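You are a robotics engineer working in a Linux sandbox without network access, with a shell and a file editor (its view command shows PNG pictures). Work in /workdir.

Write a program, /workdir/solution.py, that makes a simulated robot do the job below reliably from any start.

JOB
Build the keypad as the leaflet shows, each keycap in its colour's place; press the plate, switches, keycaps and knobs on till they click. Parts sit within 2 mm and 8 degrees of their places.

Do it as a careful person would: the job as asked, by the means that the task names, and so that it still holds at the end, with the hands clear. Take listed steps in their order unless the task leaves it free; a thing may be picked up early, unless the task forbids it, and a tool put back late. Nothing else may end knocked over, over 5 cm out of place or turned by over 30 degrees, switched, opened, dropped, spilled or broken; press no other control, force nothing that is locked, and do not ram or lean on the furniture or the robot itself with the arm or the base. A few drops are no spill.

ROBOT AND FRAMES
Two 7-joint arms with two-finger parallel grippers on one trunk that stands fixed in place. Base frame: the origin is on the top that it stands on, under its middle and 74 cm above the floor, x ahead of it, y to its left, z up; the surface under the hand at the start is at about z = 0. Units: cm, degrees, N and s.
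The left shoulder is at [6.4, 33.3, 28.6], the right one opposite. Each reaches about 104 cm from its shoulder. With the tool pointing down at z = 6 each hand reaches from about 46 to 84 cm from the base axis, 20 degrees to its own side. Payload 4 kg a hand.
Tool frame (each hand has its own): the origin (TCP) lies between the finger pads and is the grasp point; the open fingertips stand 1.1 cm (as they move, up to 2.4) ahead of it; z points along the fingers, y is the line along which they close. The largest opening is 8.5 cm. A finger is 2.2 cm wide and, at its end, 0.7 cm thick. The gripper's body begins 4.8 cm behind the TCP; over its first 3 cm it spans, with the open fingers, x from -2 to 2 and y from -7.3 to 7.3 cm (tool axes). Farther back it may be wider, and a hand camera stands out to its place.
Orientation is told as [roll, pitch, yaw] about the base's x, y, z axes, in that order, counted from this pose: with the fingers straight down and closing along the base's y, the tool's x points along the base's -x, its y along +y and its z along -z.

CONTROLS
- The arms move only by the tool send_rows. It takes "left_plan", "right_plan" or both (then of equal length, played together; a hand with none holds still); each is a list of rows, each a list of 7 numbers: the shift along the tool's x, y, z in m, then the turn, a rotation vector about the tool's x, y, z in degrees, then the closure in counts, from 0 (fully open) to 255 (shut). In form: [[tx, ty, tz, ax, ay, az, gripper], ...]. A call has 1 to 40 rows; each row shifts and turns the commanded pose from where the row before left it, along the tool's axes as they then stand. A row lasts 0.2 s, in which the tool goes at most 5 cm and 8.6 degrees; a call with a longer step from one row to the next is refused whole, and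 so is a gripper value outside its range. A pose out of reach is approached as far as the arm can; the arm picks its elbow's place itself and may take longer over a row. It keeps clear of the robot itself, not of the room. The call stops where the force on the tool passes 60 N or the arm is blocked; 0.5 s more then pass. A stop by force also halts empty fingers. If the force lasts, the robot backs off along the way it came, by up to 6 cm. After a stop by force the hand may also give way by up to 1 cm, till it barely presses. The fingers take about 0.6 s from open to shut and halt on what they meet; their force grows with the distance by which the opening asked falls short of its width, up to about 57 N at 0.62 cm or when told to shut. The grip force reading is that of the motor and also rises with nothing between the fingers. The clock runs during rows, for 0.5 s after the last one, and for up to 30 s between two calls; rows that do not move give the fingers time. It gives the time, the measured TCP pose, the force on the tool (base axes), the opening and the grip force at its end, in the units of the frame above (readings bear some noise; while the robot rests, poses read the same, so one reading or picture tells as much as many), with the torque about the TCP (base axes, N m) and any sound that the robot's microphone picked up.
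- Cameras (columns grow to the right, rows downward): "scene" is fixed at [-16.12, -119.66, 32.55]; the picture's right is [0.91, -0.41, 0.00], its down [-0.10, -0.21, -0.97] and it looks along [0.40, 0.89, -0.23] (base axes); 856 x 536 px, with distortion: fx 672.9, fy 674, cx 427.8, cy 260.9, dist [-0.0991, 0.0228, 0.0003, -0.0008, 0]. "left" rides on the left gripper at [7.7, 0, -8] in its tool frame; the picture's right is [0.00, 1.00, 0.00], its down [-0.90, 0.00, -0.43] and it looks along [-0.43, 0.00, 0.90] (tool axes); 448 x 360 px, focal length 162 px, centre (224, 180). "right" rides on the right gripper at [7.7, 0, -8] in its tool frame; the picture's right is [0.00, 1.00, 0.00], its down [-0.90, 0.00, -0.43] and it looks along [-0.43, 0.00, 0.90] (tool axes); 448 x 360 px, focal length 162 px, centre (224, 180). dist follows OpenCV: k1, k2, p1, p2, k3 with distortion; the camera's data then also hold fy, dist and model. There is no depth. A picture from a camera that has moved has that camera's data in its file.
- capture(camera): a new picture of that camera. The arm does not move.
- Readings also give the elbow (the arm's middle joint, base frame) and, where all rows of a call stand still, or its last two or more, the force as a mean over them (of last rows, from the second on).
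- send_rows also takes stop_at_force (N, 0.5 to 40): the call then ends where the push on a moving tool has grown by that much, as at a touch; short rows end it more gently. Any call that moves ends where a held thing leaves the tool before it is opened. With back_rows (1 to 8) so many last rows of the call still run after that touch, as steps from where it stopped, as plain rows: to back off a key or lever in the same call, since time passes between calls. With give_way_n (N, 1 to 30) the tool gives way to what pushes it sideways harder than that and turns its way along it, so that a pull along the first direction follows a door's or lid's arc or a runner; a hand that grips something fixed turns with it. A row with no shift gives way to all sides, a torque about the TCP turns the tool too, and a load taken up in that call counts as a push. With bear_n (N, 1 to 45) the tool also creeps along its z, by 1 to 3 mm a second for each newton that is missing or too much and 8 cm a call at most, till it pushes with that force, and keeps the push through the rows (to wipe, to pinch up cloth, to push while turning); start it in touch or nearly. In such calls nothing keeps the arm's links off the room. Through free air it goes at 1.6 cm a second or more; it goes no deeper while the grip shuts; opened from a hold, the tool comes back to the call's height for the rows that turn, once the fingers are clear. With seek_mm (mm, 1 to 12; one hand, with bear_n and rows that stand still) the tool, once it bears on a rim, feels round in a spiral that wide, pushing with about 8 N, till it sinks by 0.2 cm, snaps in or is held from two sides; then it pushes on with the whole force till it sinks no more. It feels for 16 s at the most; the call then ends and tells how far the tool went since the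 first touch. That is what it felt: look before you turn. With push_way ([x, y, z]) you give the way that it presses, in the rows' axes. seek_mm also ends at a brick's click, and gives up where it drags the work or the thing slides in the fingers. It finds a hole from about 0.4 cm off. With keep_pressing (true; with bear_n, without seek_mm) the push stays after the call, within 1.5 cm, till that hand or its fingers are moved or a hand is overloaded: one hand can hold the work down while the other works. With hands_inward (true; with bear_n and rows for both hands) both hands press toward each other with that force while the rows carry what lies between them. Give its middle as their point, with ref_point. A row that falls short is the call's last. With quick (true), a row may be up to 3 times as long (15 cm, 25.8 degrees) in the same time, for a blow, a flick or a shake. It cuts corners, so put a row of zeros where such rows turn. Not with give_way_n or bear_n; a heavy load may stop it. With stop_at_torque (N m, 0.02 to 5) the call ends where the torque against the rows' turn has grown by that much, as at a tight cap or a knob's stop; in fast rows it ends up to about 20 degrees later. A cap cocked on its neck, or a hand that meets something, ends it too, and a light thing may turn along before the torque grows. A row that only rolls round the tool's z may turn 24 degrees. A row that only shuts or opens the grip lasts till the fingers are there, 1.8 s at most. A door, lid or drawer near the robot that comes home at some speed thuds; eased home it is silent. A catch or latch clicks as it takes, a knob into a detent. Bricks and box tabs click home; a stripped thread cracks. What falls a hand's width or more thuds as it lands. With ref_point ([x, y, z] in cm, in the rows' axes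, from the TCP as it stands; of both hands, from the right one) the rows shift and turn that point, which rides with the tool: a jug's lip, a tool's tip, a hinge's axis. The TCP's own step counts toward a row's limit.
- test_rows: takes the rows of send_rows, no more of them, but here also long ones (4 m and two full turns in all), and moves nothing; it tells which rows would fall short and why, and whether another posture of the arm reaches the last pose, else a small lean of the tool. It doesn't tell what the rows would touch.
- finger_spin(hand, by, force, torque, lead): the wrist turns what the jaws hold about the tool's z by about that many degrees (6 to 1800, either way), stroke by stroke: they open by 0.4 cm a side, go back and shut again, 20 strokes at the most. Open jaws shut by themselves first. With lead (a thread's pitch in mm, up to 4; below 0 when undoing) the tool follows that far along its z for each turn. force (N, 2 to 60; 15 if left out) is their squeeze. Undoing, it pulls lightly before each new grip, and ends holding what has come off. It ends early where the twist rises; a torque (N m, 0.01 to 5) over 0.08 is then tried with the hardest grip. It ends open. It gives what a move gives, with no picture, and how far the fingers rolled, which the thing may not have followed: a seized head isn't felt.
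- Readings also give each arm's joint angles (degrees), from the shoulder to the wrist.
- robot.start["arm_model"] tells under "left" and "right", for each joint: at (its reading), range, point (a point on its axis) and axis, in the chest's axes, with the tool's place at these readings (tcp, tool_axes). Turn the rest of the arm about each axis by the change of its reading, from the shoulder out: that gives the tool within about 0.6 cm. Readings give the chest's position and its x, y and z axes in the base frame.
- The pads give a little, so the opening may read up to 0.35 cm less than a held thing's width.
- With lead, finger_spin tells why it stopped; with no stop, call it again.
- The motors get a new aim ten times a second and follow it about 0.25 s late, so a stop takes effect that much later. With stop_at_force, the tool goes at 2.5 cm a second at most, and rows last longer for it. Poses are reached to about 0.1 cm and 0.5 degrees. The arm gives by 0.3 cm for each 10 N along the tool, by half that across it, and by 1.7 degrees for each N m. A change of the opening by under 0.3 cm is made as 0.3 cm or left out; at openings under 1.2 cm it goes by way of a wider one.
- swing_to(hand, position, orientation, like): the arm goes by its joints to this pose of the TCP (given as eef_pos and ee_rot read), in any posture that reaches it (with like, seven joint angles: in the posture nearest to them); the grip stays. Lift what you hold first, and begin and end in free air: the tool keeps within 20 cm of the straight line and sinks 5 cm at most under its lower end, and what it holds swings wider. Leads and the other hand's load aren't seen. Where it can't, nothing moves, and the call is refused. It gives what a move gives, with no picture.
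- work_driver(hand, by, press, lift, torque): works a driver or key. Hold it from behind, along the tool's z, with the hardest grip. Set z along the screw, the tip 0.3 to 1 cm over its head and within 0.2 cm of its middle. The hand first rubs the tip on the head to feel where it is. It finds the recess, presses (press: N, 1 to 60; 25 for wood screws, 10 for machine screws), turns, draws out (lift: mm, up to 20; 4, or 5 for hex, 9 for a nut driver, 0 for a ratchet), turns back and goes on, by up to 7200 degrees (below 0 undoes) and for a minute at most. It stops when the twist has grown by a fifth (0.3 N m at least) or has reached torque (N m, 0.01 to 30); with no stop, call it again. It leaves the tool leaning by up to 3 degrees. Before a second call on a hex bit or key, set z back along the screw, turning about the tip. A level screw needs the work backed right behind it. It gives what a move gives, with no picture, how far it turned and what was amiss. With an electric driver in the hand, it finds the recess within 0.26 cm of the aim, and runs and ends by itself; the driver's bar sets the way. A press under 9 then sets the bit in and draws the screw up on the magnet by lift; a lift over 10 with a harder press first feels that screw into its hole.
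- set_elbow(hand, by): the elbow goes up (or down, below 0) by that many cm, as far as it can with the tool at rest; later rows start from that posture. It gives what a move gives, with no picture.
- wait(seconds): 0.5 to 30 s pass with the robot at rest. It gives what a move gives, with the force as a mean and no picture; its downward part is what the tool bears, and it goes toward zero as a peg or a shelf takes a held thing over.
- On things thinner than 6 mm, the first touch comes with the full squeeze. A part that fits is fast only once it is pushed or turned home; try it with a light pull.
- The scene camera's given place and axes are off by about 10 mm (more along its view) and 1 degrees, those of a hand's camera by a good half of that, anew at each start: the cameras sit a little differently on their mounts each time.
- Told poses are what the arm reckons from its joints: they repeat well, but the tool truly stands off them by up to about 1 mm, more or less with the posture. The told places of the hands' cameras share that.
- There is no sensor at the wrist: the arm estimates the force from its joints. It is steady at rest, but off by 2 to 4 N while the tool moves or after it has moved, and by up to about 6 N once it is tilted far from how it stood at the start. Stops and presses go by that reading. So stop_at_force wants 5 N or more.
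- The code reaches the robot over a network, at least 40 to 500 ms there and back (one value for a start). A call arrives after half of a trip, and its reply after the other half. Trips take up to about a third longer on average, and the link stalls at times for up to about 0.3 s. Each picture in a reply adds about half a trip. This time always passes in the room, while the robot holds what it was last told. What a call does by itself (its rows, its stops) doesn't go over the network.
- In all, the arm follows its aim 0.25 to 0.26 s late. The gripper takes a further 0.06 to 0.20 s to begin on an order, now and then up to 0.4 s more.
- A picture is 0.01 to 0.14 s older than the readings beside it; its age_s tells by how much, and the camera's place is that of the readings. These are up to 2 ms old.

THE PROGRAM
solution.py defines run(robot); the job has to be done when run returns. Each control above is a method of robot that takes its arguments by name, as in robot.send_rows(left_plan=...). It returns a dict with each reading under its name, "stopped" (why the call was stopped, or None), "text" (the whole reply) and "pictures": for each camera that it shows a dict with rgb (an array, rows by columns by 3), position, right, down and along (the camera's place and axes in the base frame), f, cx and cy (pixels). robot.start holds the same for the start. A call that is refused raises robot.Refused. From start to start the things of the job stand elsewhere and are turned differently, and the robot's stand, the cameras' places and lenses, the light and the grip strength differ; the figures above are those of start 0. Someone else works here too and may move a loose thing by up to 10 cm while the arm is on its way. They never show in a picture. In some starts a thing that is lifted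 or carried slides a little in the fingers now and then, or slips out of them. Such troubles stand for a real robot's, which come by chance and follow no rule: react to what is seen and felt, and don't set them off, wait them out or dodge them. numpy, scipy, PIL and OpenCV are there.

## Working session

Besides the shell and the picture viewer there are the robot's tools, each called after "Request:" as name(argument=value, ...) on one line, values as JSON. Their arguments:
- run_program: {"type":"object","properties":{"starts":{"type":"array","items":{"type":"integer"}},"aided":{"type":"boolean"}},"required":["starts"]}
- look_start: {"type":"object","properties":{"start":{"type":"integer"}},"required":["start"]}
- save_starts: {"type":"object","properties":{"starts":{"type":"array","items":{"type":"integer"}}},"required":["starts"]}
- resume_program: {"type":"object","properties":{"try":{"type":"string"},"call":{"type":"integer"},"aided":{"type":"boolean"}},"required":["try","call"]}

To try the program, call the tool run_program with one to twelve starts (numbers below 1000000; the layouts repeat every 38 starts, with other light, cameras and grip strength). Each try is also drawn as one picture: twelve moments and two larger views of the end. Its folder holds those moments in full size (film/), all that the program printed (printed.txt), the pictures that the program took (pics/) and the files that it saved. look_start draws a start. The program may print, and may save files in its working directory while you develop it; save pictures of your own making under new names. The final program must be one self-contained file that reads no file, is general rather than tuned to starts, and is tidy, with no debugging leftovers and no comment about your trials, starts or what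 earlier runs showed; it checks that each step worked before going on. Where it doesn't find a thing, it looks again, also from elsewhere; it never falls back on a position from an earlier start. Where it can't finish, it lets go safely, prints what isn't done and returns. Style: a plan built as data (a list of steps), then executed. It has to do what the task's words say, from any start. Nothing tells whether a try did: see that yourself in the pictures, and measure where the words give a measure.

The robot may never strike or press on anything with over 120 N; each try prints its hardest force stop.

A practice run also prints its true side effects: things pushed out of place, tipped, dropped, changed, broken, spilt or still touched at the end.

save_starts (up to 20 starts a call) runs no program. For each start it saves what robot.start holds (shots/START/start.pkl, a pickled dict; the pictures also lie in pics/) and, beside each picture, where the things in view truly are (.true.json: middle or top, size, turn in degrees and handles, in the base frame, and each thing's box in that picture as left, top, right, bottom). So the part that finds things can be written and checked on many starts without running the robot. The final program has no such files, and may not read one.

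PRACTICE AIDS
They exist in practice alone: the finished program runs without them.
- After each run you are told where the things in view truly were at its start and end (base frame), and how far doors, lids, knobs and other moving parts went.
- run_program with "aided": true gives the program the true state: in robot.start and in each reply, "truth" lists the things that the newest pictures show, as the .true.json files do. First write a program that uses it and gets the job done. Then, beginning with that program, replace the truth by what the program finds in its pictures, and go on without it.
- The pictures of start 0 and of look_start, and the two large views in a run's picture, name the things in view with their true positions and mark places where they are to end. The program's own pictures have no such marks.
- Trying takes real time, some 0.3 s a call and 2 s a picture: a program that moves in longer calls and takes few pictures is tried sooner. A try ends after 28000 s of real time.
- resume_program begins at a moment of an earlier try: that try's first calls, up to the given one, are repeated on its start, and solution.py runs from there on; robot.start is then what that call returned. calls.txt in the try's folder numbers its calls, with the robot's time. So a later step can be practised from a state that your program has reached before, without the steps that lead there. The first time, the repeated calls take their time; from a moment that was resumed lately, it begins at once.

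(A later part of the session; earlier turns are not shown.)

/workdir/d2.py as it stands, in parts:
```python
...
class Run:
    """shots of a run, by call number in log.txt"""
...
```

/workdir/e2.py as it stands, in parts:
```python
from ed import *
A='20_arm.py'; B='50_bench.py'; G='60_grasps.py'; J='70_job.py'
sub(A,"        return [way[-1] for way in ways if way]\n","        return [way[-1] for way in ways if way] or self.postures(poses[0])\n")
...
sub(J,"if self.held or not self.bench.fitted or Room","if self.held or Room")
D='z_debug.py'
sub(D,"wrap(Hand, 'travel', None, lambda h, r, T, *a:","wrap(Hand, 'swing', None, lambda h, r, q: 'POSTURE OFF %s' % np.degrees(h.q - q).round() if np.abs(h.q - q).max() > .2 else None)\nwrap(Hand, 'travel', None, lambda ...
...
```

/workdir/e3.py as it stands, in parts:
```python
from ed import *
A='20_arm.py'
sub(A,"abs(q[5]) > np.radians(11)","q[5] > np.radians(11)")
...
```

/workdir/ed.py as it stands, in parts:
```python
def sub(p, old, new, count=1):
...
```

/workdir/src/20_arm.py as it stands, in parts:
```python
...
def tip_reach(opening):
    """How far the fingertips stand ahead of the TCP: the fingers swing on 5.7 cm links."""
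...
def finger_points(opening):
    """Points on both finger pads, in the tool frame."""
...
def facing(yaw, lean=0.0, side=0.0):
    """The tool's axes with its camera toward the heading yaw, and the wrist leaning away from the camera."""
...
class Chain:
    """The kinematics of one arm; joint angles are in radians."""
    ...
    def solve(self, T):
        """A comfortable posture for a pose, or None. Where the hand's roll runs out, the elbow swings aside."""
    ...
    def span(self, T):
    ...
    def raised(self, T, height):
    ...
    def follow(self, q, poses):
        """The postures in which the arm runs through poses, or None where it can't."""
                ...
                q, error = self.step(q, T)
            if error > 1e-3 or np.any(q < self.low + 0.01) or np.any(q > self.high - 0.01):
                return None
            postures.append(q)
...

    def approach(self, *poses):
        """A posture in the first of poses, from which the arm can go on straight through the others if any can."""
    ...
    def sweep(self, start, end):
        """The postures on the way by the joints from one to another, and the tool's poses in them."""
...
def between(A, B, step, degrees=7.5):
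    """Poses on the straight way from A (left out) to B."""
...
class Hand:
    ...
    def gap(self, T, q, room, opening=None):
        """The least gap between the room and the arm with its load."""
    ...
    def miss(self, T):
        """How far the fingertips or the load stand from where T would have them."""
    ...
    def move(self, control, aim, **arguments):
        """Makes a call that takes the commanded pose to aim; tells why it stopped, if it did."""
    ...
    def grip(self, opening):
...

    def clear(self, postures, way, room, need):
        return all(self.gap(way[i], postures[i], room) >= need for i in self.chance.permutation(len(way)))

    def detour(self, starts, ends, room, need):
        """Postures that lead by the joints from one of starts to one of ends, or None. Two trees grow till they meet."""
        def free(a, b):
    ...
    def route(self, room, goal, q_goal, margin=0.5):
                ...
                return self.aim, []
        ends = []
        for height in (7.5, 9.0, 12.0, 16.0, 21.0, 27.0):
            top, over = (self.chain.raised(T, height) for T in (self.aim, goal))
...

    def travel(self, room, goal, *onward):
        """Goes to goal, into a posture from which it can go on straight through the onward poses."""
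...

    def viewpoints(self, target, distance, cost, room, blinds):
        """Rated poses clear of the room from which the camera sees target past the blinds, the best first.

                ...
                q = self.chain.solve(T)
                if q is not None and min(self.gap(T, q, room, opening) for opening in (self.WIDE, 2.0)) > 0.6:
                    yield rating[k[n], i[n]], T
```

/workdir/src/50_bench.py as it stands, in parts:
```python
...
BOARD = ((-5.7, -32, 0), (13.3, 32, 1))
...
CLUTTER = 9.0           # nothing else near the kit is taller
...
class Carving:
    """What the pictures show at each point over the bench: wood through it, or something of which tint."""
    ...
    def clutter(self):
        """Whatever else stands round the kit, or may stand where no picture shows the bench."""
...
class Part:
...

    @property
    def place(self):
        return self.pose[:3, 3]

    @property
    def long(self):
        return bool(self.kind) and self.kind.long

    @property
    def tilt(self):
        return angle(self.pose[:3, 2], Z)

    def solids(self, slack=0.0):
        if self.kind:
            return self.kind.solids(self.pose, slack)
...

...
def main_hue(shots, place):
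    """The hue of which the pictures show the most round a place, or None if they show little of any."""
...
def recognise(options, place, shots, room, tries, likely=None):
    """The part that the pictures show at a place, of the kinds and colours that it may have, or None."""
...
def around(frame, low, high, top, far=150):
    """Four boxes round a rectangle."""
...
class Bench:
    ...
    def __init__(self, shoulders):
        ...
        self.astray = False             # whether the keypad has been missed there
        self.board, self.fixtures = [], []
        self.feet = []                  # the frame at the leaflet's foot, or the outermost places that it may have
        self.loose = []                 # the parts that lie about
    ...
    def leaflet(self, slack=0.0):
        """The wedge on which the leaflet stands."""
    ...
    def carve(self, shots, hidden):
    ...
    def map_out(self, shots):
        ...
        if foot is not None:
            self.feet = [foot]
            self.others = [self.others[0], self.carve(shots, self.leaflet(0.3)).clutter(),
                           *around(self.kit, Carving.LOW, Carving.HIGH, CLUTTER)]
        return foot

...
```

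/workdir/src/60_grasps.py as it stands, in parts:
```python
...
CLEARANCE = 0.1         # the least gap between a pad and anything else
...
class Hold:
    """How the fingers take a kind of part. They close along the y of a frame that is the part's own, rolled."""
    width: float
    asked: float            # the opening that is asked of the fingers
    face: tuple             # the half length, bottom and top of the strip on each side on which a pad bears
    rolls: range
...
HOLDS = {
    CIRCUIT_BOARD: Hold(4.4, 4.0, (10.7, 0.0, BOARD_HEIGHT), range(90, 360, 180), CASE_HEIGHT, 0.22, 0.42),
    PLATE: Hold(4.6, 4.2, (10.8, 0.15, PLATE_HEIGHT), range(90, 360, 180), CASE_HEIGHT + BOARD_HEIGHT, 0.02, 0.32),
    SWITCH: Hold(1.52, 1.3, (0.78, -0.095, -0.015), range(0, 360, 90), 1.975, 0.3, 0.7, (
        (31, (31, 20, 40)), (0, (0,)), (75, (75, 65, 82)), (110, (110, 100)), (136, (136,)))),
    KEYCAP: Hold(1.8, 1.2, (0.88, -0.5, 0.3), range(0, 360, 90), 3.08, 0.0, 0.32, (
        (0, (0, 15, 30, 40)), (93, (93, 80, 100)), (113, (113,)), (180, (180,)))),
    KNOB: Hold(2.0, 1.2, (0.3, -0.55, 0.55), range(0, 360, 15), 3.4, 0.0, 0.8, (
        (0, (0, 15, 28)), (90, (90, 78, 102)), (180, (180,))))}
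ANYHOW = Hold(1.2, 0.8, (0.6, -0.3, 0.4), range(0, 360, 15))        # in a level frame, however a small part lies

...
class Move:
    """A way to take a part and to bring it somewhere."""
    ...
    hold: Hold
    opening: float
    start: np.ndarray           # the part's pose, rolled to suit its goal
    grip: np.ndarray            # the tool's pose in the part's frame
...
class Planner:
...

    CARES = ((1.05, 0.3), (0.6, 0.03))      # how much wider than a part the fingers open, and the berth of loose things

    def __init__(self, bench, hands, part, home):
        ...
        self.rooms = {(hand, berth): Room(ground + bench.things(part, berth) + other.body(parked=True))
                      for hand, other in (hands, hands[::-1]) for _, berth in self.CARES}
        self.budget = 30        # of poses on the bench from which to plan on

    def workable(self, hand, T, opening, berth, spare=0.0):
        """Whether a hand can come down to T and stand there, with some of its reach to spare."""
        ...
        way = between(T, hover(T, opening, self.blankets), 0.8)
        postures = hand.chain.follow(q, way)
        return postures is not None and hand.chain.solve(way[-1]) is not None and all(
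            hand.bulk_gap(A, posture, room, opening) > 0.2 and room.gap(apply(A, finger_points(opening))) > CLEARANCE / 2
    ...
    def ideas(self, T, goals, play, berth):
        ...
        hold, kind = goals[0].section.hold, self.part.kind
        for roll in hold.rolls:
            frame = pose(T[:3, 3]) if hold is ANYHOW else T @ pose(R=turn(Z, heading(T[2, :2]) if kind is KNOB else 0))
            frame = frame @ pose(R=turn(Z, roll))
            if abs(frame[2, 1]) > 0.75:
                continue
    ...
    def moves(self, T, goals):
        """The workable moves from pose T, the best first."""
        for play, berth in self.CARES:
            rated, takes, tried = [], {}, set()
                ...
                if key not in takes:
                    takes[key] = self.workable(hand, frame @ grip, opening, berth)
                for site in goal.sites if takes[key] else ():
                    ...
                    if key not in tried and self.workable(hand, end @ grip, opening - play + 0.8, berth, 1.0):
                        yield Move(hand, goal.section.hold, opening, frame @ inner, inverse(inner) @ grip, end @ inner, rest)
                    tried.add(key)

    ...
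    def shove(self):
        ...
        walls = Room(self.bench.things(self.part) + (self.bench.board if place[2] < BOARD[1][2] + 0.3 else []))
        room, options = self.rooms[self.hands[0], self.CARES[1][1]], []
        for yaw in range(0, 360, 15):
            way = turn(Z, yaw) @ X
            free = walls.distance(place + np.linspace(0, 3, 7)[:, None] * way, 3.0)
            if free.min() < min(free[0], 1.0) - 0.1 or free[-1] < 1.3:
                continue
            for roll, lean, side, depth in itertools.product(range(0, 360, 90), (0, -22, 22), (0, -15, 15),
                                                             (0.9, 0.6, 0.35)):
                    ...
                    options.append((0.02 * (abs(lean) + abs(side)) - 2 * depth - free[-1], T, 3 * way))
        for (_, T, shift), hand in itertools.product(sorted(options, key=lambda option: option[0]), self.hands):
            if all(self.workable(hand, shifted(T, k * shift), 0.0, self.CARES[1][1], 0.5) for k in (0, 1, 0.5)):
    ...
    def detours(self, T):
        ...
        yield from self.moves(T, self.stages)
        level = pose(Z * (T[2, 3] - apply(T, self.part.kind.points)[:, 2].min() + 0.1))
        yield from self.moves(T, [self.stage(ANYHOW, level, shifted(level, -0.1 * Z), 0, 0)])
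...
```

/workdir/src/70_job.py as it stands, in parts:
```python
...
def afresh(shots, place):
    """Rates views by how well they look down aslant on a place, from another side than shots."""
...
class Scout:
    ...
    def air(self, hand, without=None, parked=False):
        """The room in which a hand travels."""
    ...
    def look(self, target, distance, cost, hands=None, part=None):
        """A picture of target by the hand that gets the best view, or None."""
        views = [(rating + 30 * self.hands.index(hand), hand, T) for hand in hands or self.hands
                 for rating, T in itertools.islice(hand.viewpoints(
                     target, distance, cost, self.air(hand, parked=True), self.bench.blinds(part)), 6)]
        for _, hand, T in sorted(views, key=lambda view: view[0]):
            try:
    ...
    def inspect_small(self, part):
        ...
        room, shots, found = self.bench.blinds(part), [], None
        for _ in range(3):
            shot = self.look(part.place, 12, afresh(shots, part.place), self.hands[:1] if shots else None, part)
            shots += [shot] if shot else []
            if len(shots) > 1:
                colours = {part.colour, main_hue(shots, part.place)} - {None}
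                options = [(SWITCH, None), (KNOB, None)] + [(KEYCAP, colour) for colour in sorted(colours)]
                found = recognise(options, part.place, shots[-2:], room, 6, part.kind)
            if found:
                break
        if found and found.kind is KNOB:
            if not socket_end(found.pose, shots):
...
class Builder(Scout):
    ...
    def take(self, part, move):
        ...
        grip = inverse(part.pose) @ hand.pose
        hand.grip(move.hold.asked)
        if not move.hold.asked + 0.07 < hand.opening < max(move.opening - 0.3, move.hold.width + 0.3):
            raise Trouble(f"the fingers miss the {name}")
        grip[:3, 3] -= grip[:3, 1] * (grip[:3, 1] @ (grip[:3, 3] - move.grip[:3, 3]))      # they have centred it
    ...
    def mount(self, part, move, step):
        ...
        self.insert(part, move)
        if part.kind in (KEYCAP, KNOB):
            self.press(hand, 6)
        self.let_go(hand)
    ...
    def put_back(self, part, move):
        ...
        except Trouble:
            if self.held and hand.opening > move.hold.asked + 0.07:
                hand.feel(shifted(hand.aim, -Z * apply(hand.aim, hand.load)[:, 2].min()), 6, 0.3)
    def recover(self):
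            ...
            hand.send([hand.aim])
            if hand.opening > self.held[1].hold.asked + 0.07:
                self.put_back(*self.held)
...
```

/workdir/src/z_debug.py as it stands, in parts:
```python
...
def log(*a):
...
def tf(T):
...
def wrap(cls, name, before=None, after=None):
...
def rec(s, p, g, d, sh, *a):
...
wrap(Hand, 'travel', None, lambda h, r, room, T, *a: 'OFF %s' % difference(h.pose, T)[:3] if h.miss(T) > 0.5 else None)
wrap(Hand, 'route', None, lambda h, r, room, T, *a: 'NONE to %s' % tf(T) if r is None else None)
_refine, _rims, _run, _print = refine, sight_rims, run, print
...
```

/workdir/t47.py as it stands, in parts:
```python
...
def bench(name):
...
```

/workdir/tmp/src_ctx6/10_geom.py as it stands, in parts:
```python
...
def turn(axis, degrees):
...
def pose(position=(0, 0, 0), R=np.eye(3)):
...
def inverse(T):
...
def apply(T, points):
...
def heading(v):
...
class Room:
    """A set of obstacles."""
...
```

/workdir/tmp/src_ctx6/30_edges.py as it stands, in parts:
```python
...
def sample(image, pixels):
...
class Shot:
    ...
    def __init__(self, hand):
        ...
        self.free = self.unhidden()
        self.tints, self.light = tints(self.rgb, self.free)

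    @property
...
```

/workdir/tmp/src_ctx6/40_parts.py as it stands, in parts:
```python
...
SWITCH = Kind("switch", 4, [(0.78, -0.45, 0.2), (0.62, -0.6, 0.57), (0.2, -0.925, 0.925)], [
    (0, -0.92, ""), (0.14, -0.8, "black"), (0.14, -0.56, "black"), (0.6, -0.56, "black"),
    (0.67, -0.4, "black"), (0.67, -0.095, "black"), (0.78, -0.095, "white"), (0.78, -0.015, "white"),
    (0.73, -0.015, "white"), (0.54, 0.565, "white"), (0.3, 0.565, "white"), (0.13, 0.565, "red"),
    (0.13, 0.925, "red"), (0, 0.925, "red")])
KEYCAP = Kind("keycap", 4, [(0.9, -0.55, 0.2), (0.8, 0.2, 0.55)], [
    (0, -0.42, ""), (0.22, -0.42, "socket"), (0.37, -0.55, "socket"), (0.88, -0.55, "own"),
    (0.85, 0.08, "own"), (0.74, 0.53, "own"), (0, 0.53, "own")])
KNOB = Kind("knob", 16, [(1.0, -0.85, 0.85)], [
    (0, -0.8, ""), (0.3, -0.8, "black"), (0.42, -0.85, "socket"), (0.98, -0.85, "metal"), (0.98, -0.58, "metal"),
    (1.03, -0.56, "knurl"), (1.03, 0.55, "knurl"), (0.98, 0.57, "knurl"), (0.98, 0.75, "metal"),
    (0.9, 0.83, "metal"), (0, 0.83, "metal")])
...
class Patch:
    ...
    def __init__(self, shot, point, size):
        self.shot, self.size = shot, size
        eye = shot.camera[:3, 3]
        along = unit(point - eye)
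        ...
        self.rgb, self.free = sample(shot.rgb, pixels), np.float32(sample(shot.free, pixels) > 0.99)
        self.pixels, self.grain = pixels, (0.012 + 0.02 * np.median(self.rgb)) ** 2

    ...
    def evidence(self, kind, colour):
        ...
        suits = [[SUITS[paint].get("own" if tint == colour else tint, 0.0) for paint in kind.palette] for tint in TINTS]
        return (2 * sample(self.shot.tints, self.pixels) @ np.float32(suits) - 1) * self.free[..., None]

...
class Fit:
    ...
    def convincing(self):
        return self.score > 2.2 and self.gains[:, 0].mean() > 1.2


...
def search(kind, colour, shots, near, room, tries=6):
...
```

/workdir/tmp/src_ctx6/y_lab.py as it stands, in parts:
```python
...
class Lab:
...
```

```bash
cd /workdir && cat > tmp/e.py <<'EOF'
from ed import *
f='30_edges.py'
sub(f,'''        self.tints, self.light = tints(self.rgb, self.free)
''','''        shares, self.light = tints(self.rgb, self.free)
        self.packed = np.uint8(255 * shares + 0.5)

    @property
    def tints(self):
        return self.packed / np.float32(255)
''')
f='40_parts.py'
sub(f,'self.shot, self.size = shot, size\n','self.size = size\n')
sub(f,'self.pixels, self.grain = pixels, (','self.tints, self.grain = sample(shot.tints, pixels), (')
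sub(f,'sample(self.shot.tints, self.pixels) @','self.tints @')
sub(f,'''        return self.score > 2.2 and self.gains[:, 0].mean() > 1.2
''','''        """Whether it explains the pictures well, and two of them at least each by itself."""
        shown = (self.gains[:, 0] > 0.7) & (self.gains.sum(1) > 1.5)
        return self.score > 2.2 and self.gains[:, 0].mean() > 1.2 and shown.sum() >= min(2, len(shown))
''')
f='20_arm.py'
sub(f,'''            if error > 1e-3 or np.any(q < self.low + 0.01) or np.any(q > self.high - 0.01):
''','''            if error > 1e-3 or np.any(q < self.low + 0.01) or np.any(q > self.high - 0.01) or q[5] < np.radians(7):
''')
between(f,'        ends = []\n        for height in (7.5','    def travel(','''        ups, downs = [], []         # the poses over both ends, their postures, and the gap to keep from there on
        for height in (7.5, 9.0, 12.0, 16.0, 21.0, 27.0):
            for ends, T, q in ((ups, self.aim, self.q), (downs, goal, q_goal)):
                way = between(T, self.chain.raised(T, height), 1.5)
                postures = self.chain.follow(q, way)
                if postures and self.clear(postures, way, room, need):
                    ends.append((way[-1], postures[-1], min(margin + 0.8, self.gap(way[-1], postures[-1], room)) - 0.1))
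            if ups and downs:
                (top, up, gap), (_, down, other_gap) = ups[-1], downs[-1]
                if self.clear(*self.chain.sweep(up, down), room, min(gap, other_gap)):
                    return top, [down]
        ups, downs = ups or [(self.aim, self.q, need)], downs or [(goal, q_goal, need)]
        wanted = min(max(end[2] for end in ends) for ends in (ups, downs)) - 0.1
        stations = self.detour(*([q for _, q, gap in ends if gap > wanted] for ends in (ups, downs)), room, wanted)
        return stations and (next(top for top, up, _ in ups if up is stations[0]), stations[1:])

''')
sub(f,'''                if q is not None and min(self.gap(T, q, room, opening) for opening in (self.WIDE, 2.0)) > 0.6:
''','''                bent = q is not None and q[5] > np.radians(20)
                if bent and min(self.gap(T, q, room, opening) for opening in (self.WIDE, 2.0)) > 0.6:
''')
sub(f,'''    def clear(self, postures''','''    @property
    def holds(self):
        """Whether something keeps the fingers wider than they are asked to be."""
        return self.opening > self.WIDE * (1 - self.counts / 255) + 0.07

    def pinch(self, width, least):
        """Shuts the fingers gently on a thing of that width at the most. Tells whether they hold it."""
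        for opening in np.arange(width - 0.25, least - 0.3, -0.3):
            self.grip(opening)
            if self.holds:
                return self.opening < width + 0.5
        return False

    def clear(self, postures''')
f='60_grasps.py'
sub(f,'''    asked: float            # the opening that is asked of the fingers
''','')
for a,b in (('4.4, 4.0, ','4.4, '),('4.6, 4.2, ','4.6, '),('1.52, 1.3, ','1.54, '),('1.8, 1.2, ','1.8, '),('2.0, 1.2, ','2.0, ')): sub(f,'Hold('+a,'Hold('+b)
sub(f,'''ANYHOW = Hold(1.2, 0.8, (0.6, -0.3, 0.4), range(0, 360, 15))        # in a level frame, however a small part lies''',
'''ANYHOW = Hold(0.9, (0.6, -1.1, -0.08), range(0, 360, 15))       # in a level frame at the top of a part, however it lies''')
sub(f,'''    opening: float
    start''','''    width: float            # of the part between the fingers
    opening: float
    start''')
sub(f,'''            frame = pose(T[:3, 3]) if hold is ANYHOW else T @ pose(R=turn(Z, heading(T[2, :2]) if kind is KNOB else 0))
            frame = frame @ pose(R=turn(Z, roll))
''','''            frame = base @ pose(R=turn(Z, roll))
''')
sub(f,'''        for roll in hold.rolls:
''','''        if hold is ANYHOW:
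            base = pose(np.r_[T[:2, 3], apply(T, kind.points)[:, 2].max()])
        else:
            base = T @ pose(R=turn(Z, heading(T[2, :2]) if kind is KNOB else 0))
        for roll in hold.rolls:
''')
sub(f,'Z * (T[2, 3] - apply(T, self.part.kind.points)[:, 2].min() + 0.1)','Z * (np.ptp(apply(T, self.part.kind.points)[:, 2]) + 0.1)')
sub(f,'''    CARES = ((1.05, 0.3), (0.6, 0.03))      # how much wider than a part the fingers open, and the berth of loose things
''','''    # How much wider than a part the fingers open, the berth of loose things, and the reach to spare
    CARES = ((1.05, 0.3, 1.0), (0.6, 0.03, 0.4))
''')
sub(f,'for _, berth in self.CARES}','for _, berth, _ in self.CARES}')
sub(f,'for play, berth in self.CARES:','for play, berth, spare in self.CARES:')
sub(f,'self.workable(hand, frame @ grip, opening, berth)','self.workable(hand, frame @ grip, opening, berth, spare)')
sub(f,'def workable(self, hand, T, opening, berth, spare=0.0):','def workable(self, hand, T, opening, berth, spare):')
sub(f,'''        postures = hand.chain.follow(q, way)
        return postures is not None and hand.chain.solve(way[-1]) is not None and all(''','''        postures = hand.chain.follow(q, way) if hand.chain.span(way[-1]) < Chain.SPAN[1] - spare else None
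        return postures is not None and hand.chain.solve(way[-1]) is not None and all(''')
sub(f,'''                        yield Move(hand, goal.section.hold, opening, frame @ inner, inverse(inner) @ grip, end @ inner, rest)
''','''                        yield Move(hand, goal.section.hold, opening - play, opening, frame @ inner,
                                   inverse(inner) @ grip, end @ inner, rest)
''')
between(f,'            for roll, lean, side, depth in itertools.product','        for (_, T, shift), hand','''            for roll, lean, side, depth, aside in itertools.product(
                    range(0, 360, 90), (0, -22, 22), (0, -15, 15), (0.9, 0.6, 0.35), (0, -0.6, 0.6)):
                R = facing(yaw + roll, lean, side)
                tips = (finger_points(0) - Z * tip_reach(0)) @ R.T
                start = np.r_[place[:2], top - depth - tips[:, 2].min()] + aside * np.cross(Z, way)
                front = (tips[tips[:, 2] + start[2] < top] @ way).max()
                start += (((points - place) @ way).min() - front - 0.25) * way
                if room.gap(start + tips + track[:, None] * way) > CLEARANCE:
                    cost = 0.02 * (abs(lean) + abs(side)) + abs(aside) - 2 * depth - free[-1]
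                    options.append((cost, pose(start - R[:, 2] * tip_reach(0), R), track[-1] * way))
''')
sub(f,'''        room, options = self.rooms[self.hands[0], self.CARES[1][1]], []
        for yaw in range(0, 360, 15):''','''        room, options = self.rooms[self.hands[0], self.CARES[1][1]], []
        top, track = points[:, 2].max(), np.linspace(0, 3, 7)[:, None]
        for yaw in range(0, 360, 15):''')
sub(f,'place + np.linspace(0, 3, 7)[:, None] * way, 3.0)','place + track * way, 3.0)')
f='70_job.py'
sub(f,'''        hand.grip(move.hold.asked)
        if not move.hold.asked + 0.07 < hand.opening < max(move.opening - 0.3, move.hold.width + 0.3):
''','''        if not hand.pinch(move.width, move.hold.width):
''')
sub(f,'if self.held and hand.opening > move.hold.asked + 0.07:','if self.held and hand.holds:')
sub(f,'if hand.opening > self.held[1].hold.asked + 0.07:','if hand.holds:')
sub(f,'''        if part.kind in (KEYCAP, KNOB):
''','''        if part.kind in (KEYCAP, KNOB) and not self.clicked:
            hand.grip(move.width - 0.6)
''')
between(f,'        views = [(rating + 30','        for _, hand, T in sorted(views','''        for hiding in (self.bench.clutter, []):
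            blinds = Room(self.bench.blinds(part).things + hiding)
            views = [(rating + 30 * self.hands.index(hand), hand, T) for hand in hands or self.hands
                     for rating, T in itertools.islice(hand.viewpoints(
                         target, distance, cost, self.air(hand, parked=True), blinds), 6)]
            if views:
                break
''')
between(f,'        for _ in range(3):\n            shot = self.look(part.place, 12','        if found and found.kind is KNOB','''        for _ in range(3):
            shot = self.look(part.place, 12, afresh(shots, part.place), self.hands[:1] if shots else None, part)
            for earlier in shots if shot else ():
                colours = {part.colour, main_hue([earlier, shot], part.place)} - {None}
                options = [(SWITCH, None), (KNOB, None)] + [(KEYCAP, colour) for colour in sorted(colours)]
                found = found or recognise(options, part.place, [earlier, shot], room, 6, part.kind)
            shots += [shot] if shot else []
            if found:
                break
''')
f='50_bench.py'
sub(f,'self.board, self.fixtures = [], []\n','self.board, self.fixtures, self.clutter = [], [], []\n')
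sub(f,'''            self.feet = [foot]
            self.others = [self.others[0], self.carve(shots, self.leaflet(0.3)).clutter(),
                           *around(self.kit, Carving.LOW, Carving.HIGH, CLUTTER)]
''','''            self.feet = [foot]
            self.clutter = [self.carve(shots, self.leaflet(0.3)).clutter()]
            self.others[1:] = self.clutter + around(self.kit, Carving.LOW, Carving.HIGH, CLUTTER)
''')
f='z_debug.py'
sub(f,"wrap(Hand, 'route', None, lambda h, r, room, T, *a: 'NONE to %s' % tf(T) if r is None else None)",
"""def route_after(h, r, room, T, *a):
    if r is None: return 'NONE to %s from %s %s' % (tf(T), tf(h.pose), np.degrees(h.q).round())
    if len(h.load) and r[1]:
        qs = [h.chain.approach(r[0]) if h.miss(r[0]) > .3 else h.q] + list(r[1]); qs[0] = h.q if qs[0] is None else qs[0]
        return 'carry top %.0f max %.0f' % (r[0][2, 3], max(A[2, 3] for a, b in zip(qs, qs[1:]) for A in h.chain.sweep(a, b)[1]))
wrap(Hand, 'route', None, route_after)""")
EOF
./py tmp/e.py && cat > t53.py <<'EOF'
from d2 import *
import re
def room_for(st):
    K=pose((21.7,-43+5*(st%38==33),0)); return Room([Box(np.eye(4),(-100,-150,-10),(100,150,0)),Box(K,*BOARD)])
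from multiprocessing import Pool
cv2.setNumThreads(1)
def job(name):
    r=Run(name); out=[]; tag=None
    for l in open(r.dir+'/log.txt'):
        m=re.search(r'inspect inspect (switch|knob|keycap)',l)
        if 'inspect inspect' in l: tag=m and m.group(1)
        m=re.search(r'(\d+) +[\d.]+ +inspect = True (\w+) \[(.*?)\] t(\d+) y(\S+) TRUE err \[(.*?)\] t(\d+) y(\S+)',l)
        if m and tag:
            call=int(m.group(1)); P=np.array(m.group(3).split(),float); kind={'switch':SWITCH,'knob':KNOB,'keycap':KEYCAP}[tag]
            S=[r.shot(d) for d in r.S if d['call']<=call and d['tag']==r.rec(call)['tag']][:2]
            f=search(kind,main_hue(S,P) if kind is KEYCAP else None,S,P,room_for(0),3)[0]
            out.append((f.gains[:,0].min(),f.gains.sum(1).min(),name,call,tag,f.convincing))
    return out
R=sum(Pool(2).map(job,['026_start%d'%k for k in (3,9,12,15,17,13)]),[])
for x in sorted(R)[:10]: print(x)
print(len(R),sorted(round(x[1],1) for x in R)[:10])
EOF
./py t53.py | sed 's/np.float64//g; s/np.//g' | cut -c1-200
```

```text
((-1.0131704807281494), (-1.1821018159389496), '026_start17', 732, 'keycap', False_)
((-0.6815032958984375), (-1.007614642381668), '026_start3', 541, 'keycap', False_)
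((-0.25848570466041565), (-0.16550364345312119), '026_start3', 585, 'keycap', False_)
((0.15102744102478027), (1.5207393169403076), '026_start15', 668, 'knob', False_)
((0.1992906779050827), (0.7437949031591415), '026_start12', 411, 'keycap', False_)
((1.6711978912353516), (2.757599711418152), '026_start17', 435, 'switch', True_)
((1.911773681640625), (2.86392080783844), '026_start12', 308, 'switch', True_)
((1.9399958848953247), (3.23974609375), '026_start9', 317, 'switch', True_)
((2.033909797668457), (2.7463331818580627), '026_start17', 411, 'switch', True_)
((2.207331657409668), (3.5906150341033936), '026_start17', 282, 'switch', True_)
120 [(-1.2), (-1.0), (-0.2), (0.7), (1.5), (2.6), (2.7), (2.8), (2.9), (2.9)]
```

```bash
cd /workdir && wc -l src/*.py && grep -n "track" src/60_grasps.py
```

```text
    23 src/00_head.py
   141 src/10_geom.py
   435 src/20_arm.py
   301 src/30_edges.py
   263 src/40_parts.py
   388 src/50_bench.py
   305 src/60_grasps.py
   539 src/70_job.py
    25 src/x1.py
    15 src/x2.py
    32 src/x3.py
    35 src/x4.py
    12 src/x5.py
    34 src/x6.py
    35 src/x7.py
    14 src/x8.py
    57 src/x_base.py
    54 src/x_env.py
    26 src/y1.py
    41 src/y_lab.py
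   104 src/z_debug.py
  2879 total
261:        top, track = points[:, 2].max(), np.linspace(0, 3, 7)[:, None]
264:            free = walls.distance(place + track * way, 3.0)
274:                if room.gap(start + tips + track[:, None] * way) > CLEARANCE:
276:                    options.append((cost, pose(start - R[:, 2] * tip_reach(0), R), track[-1] * way))
```

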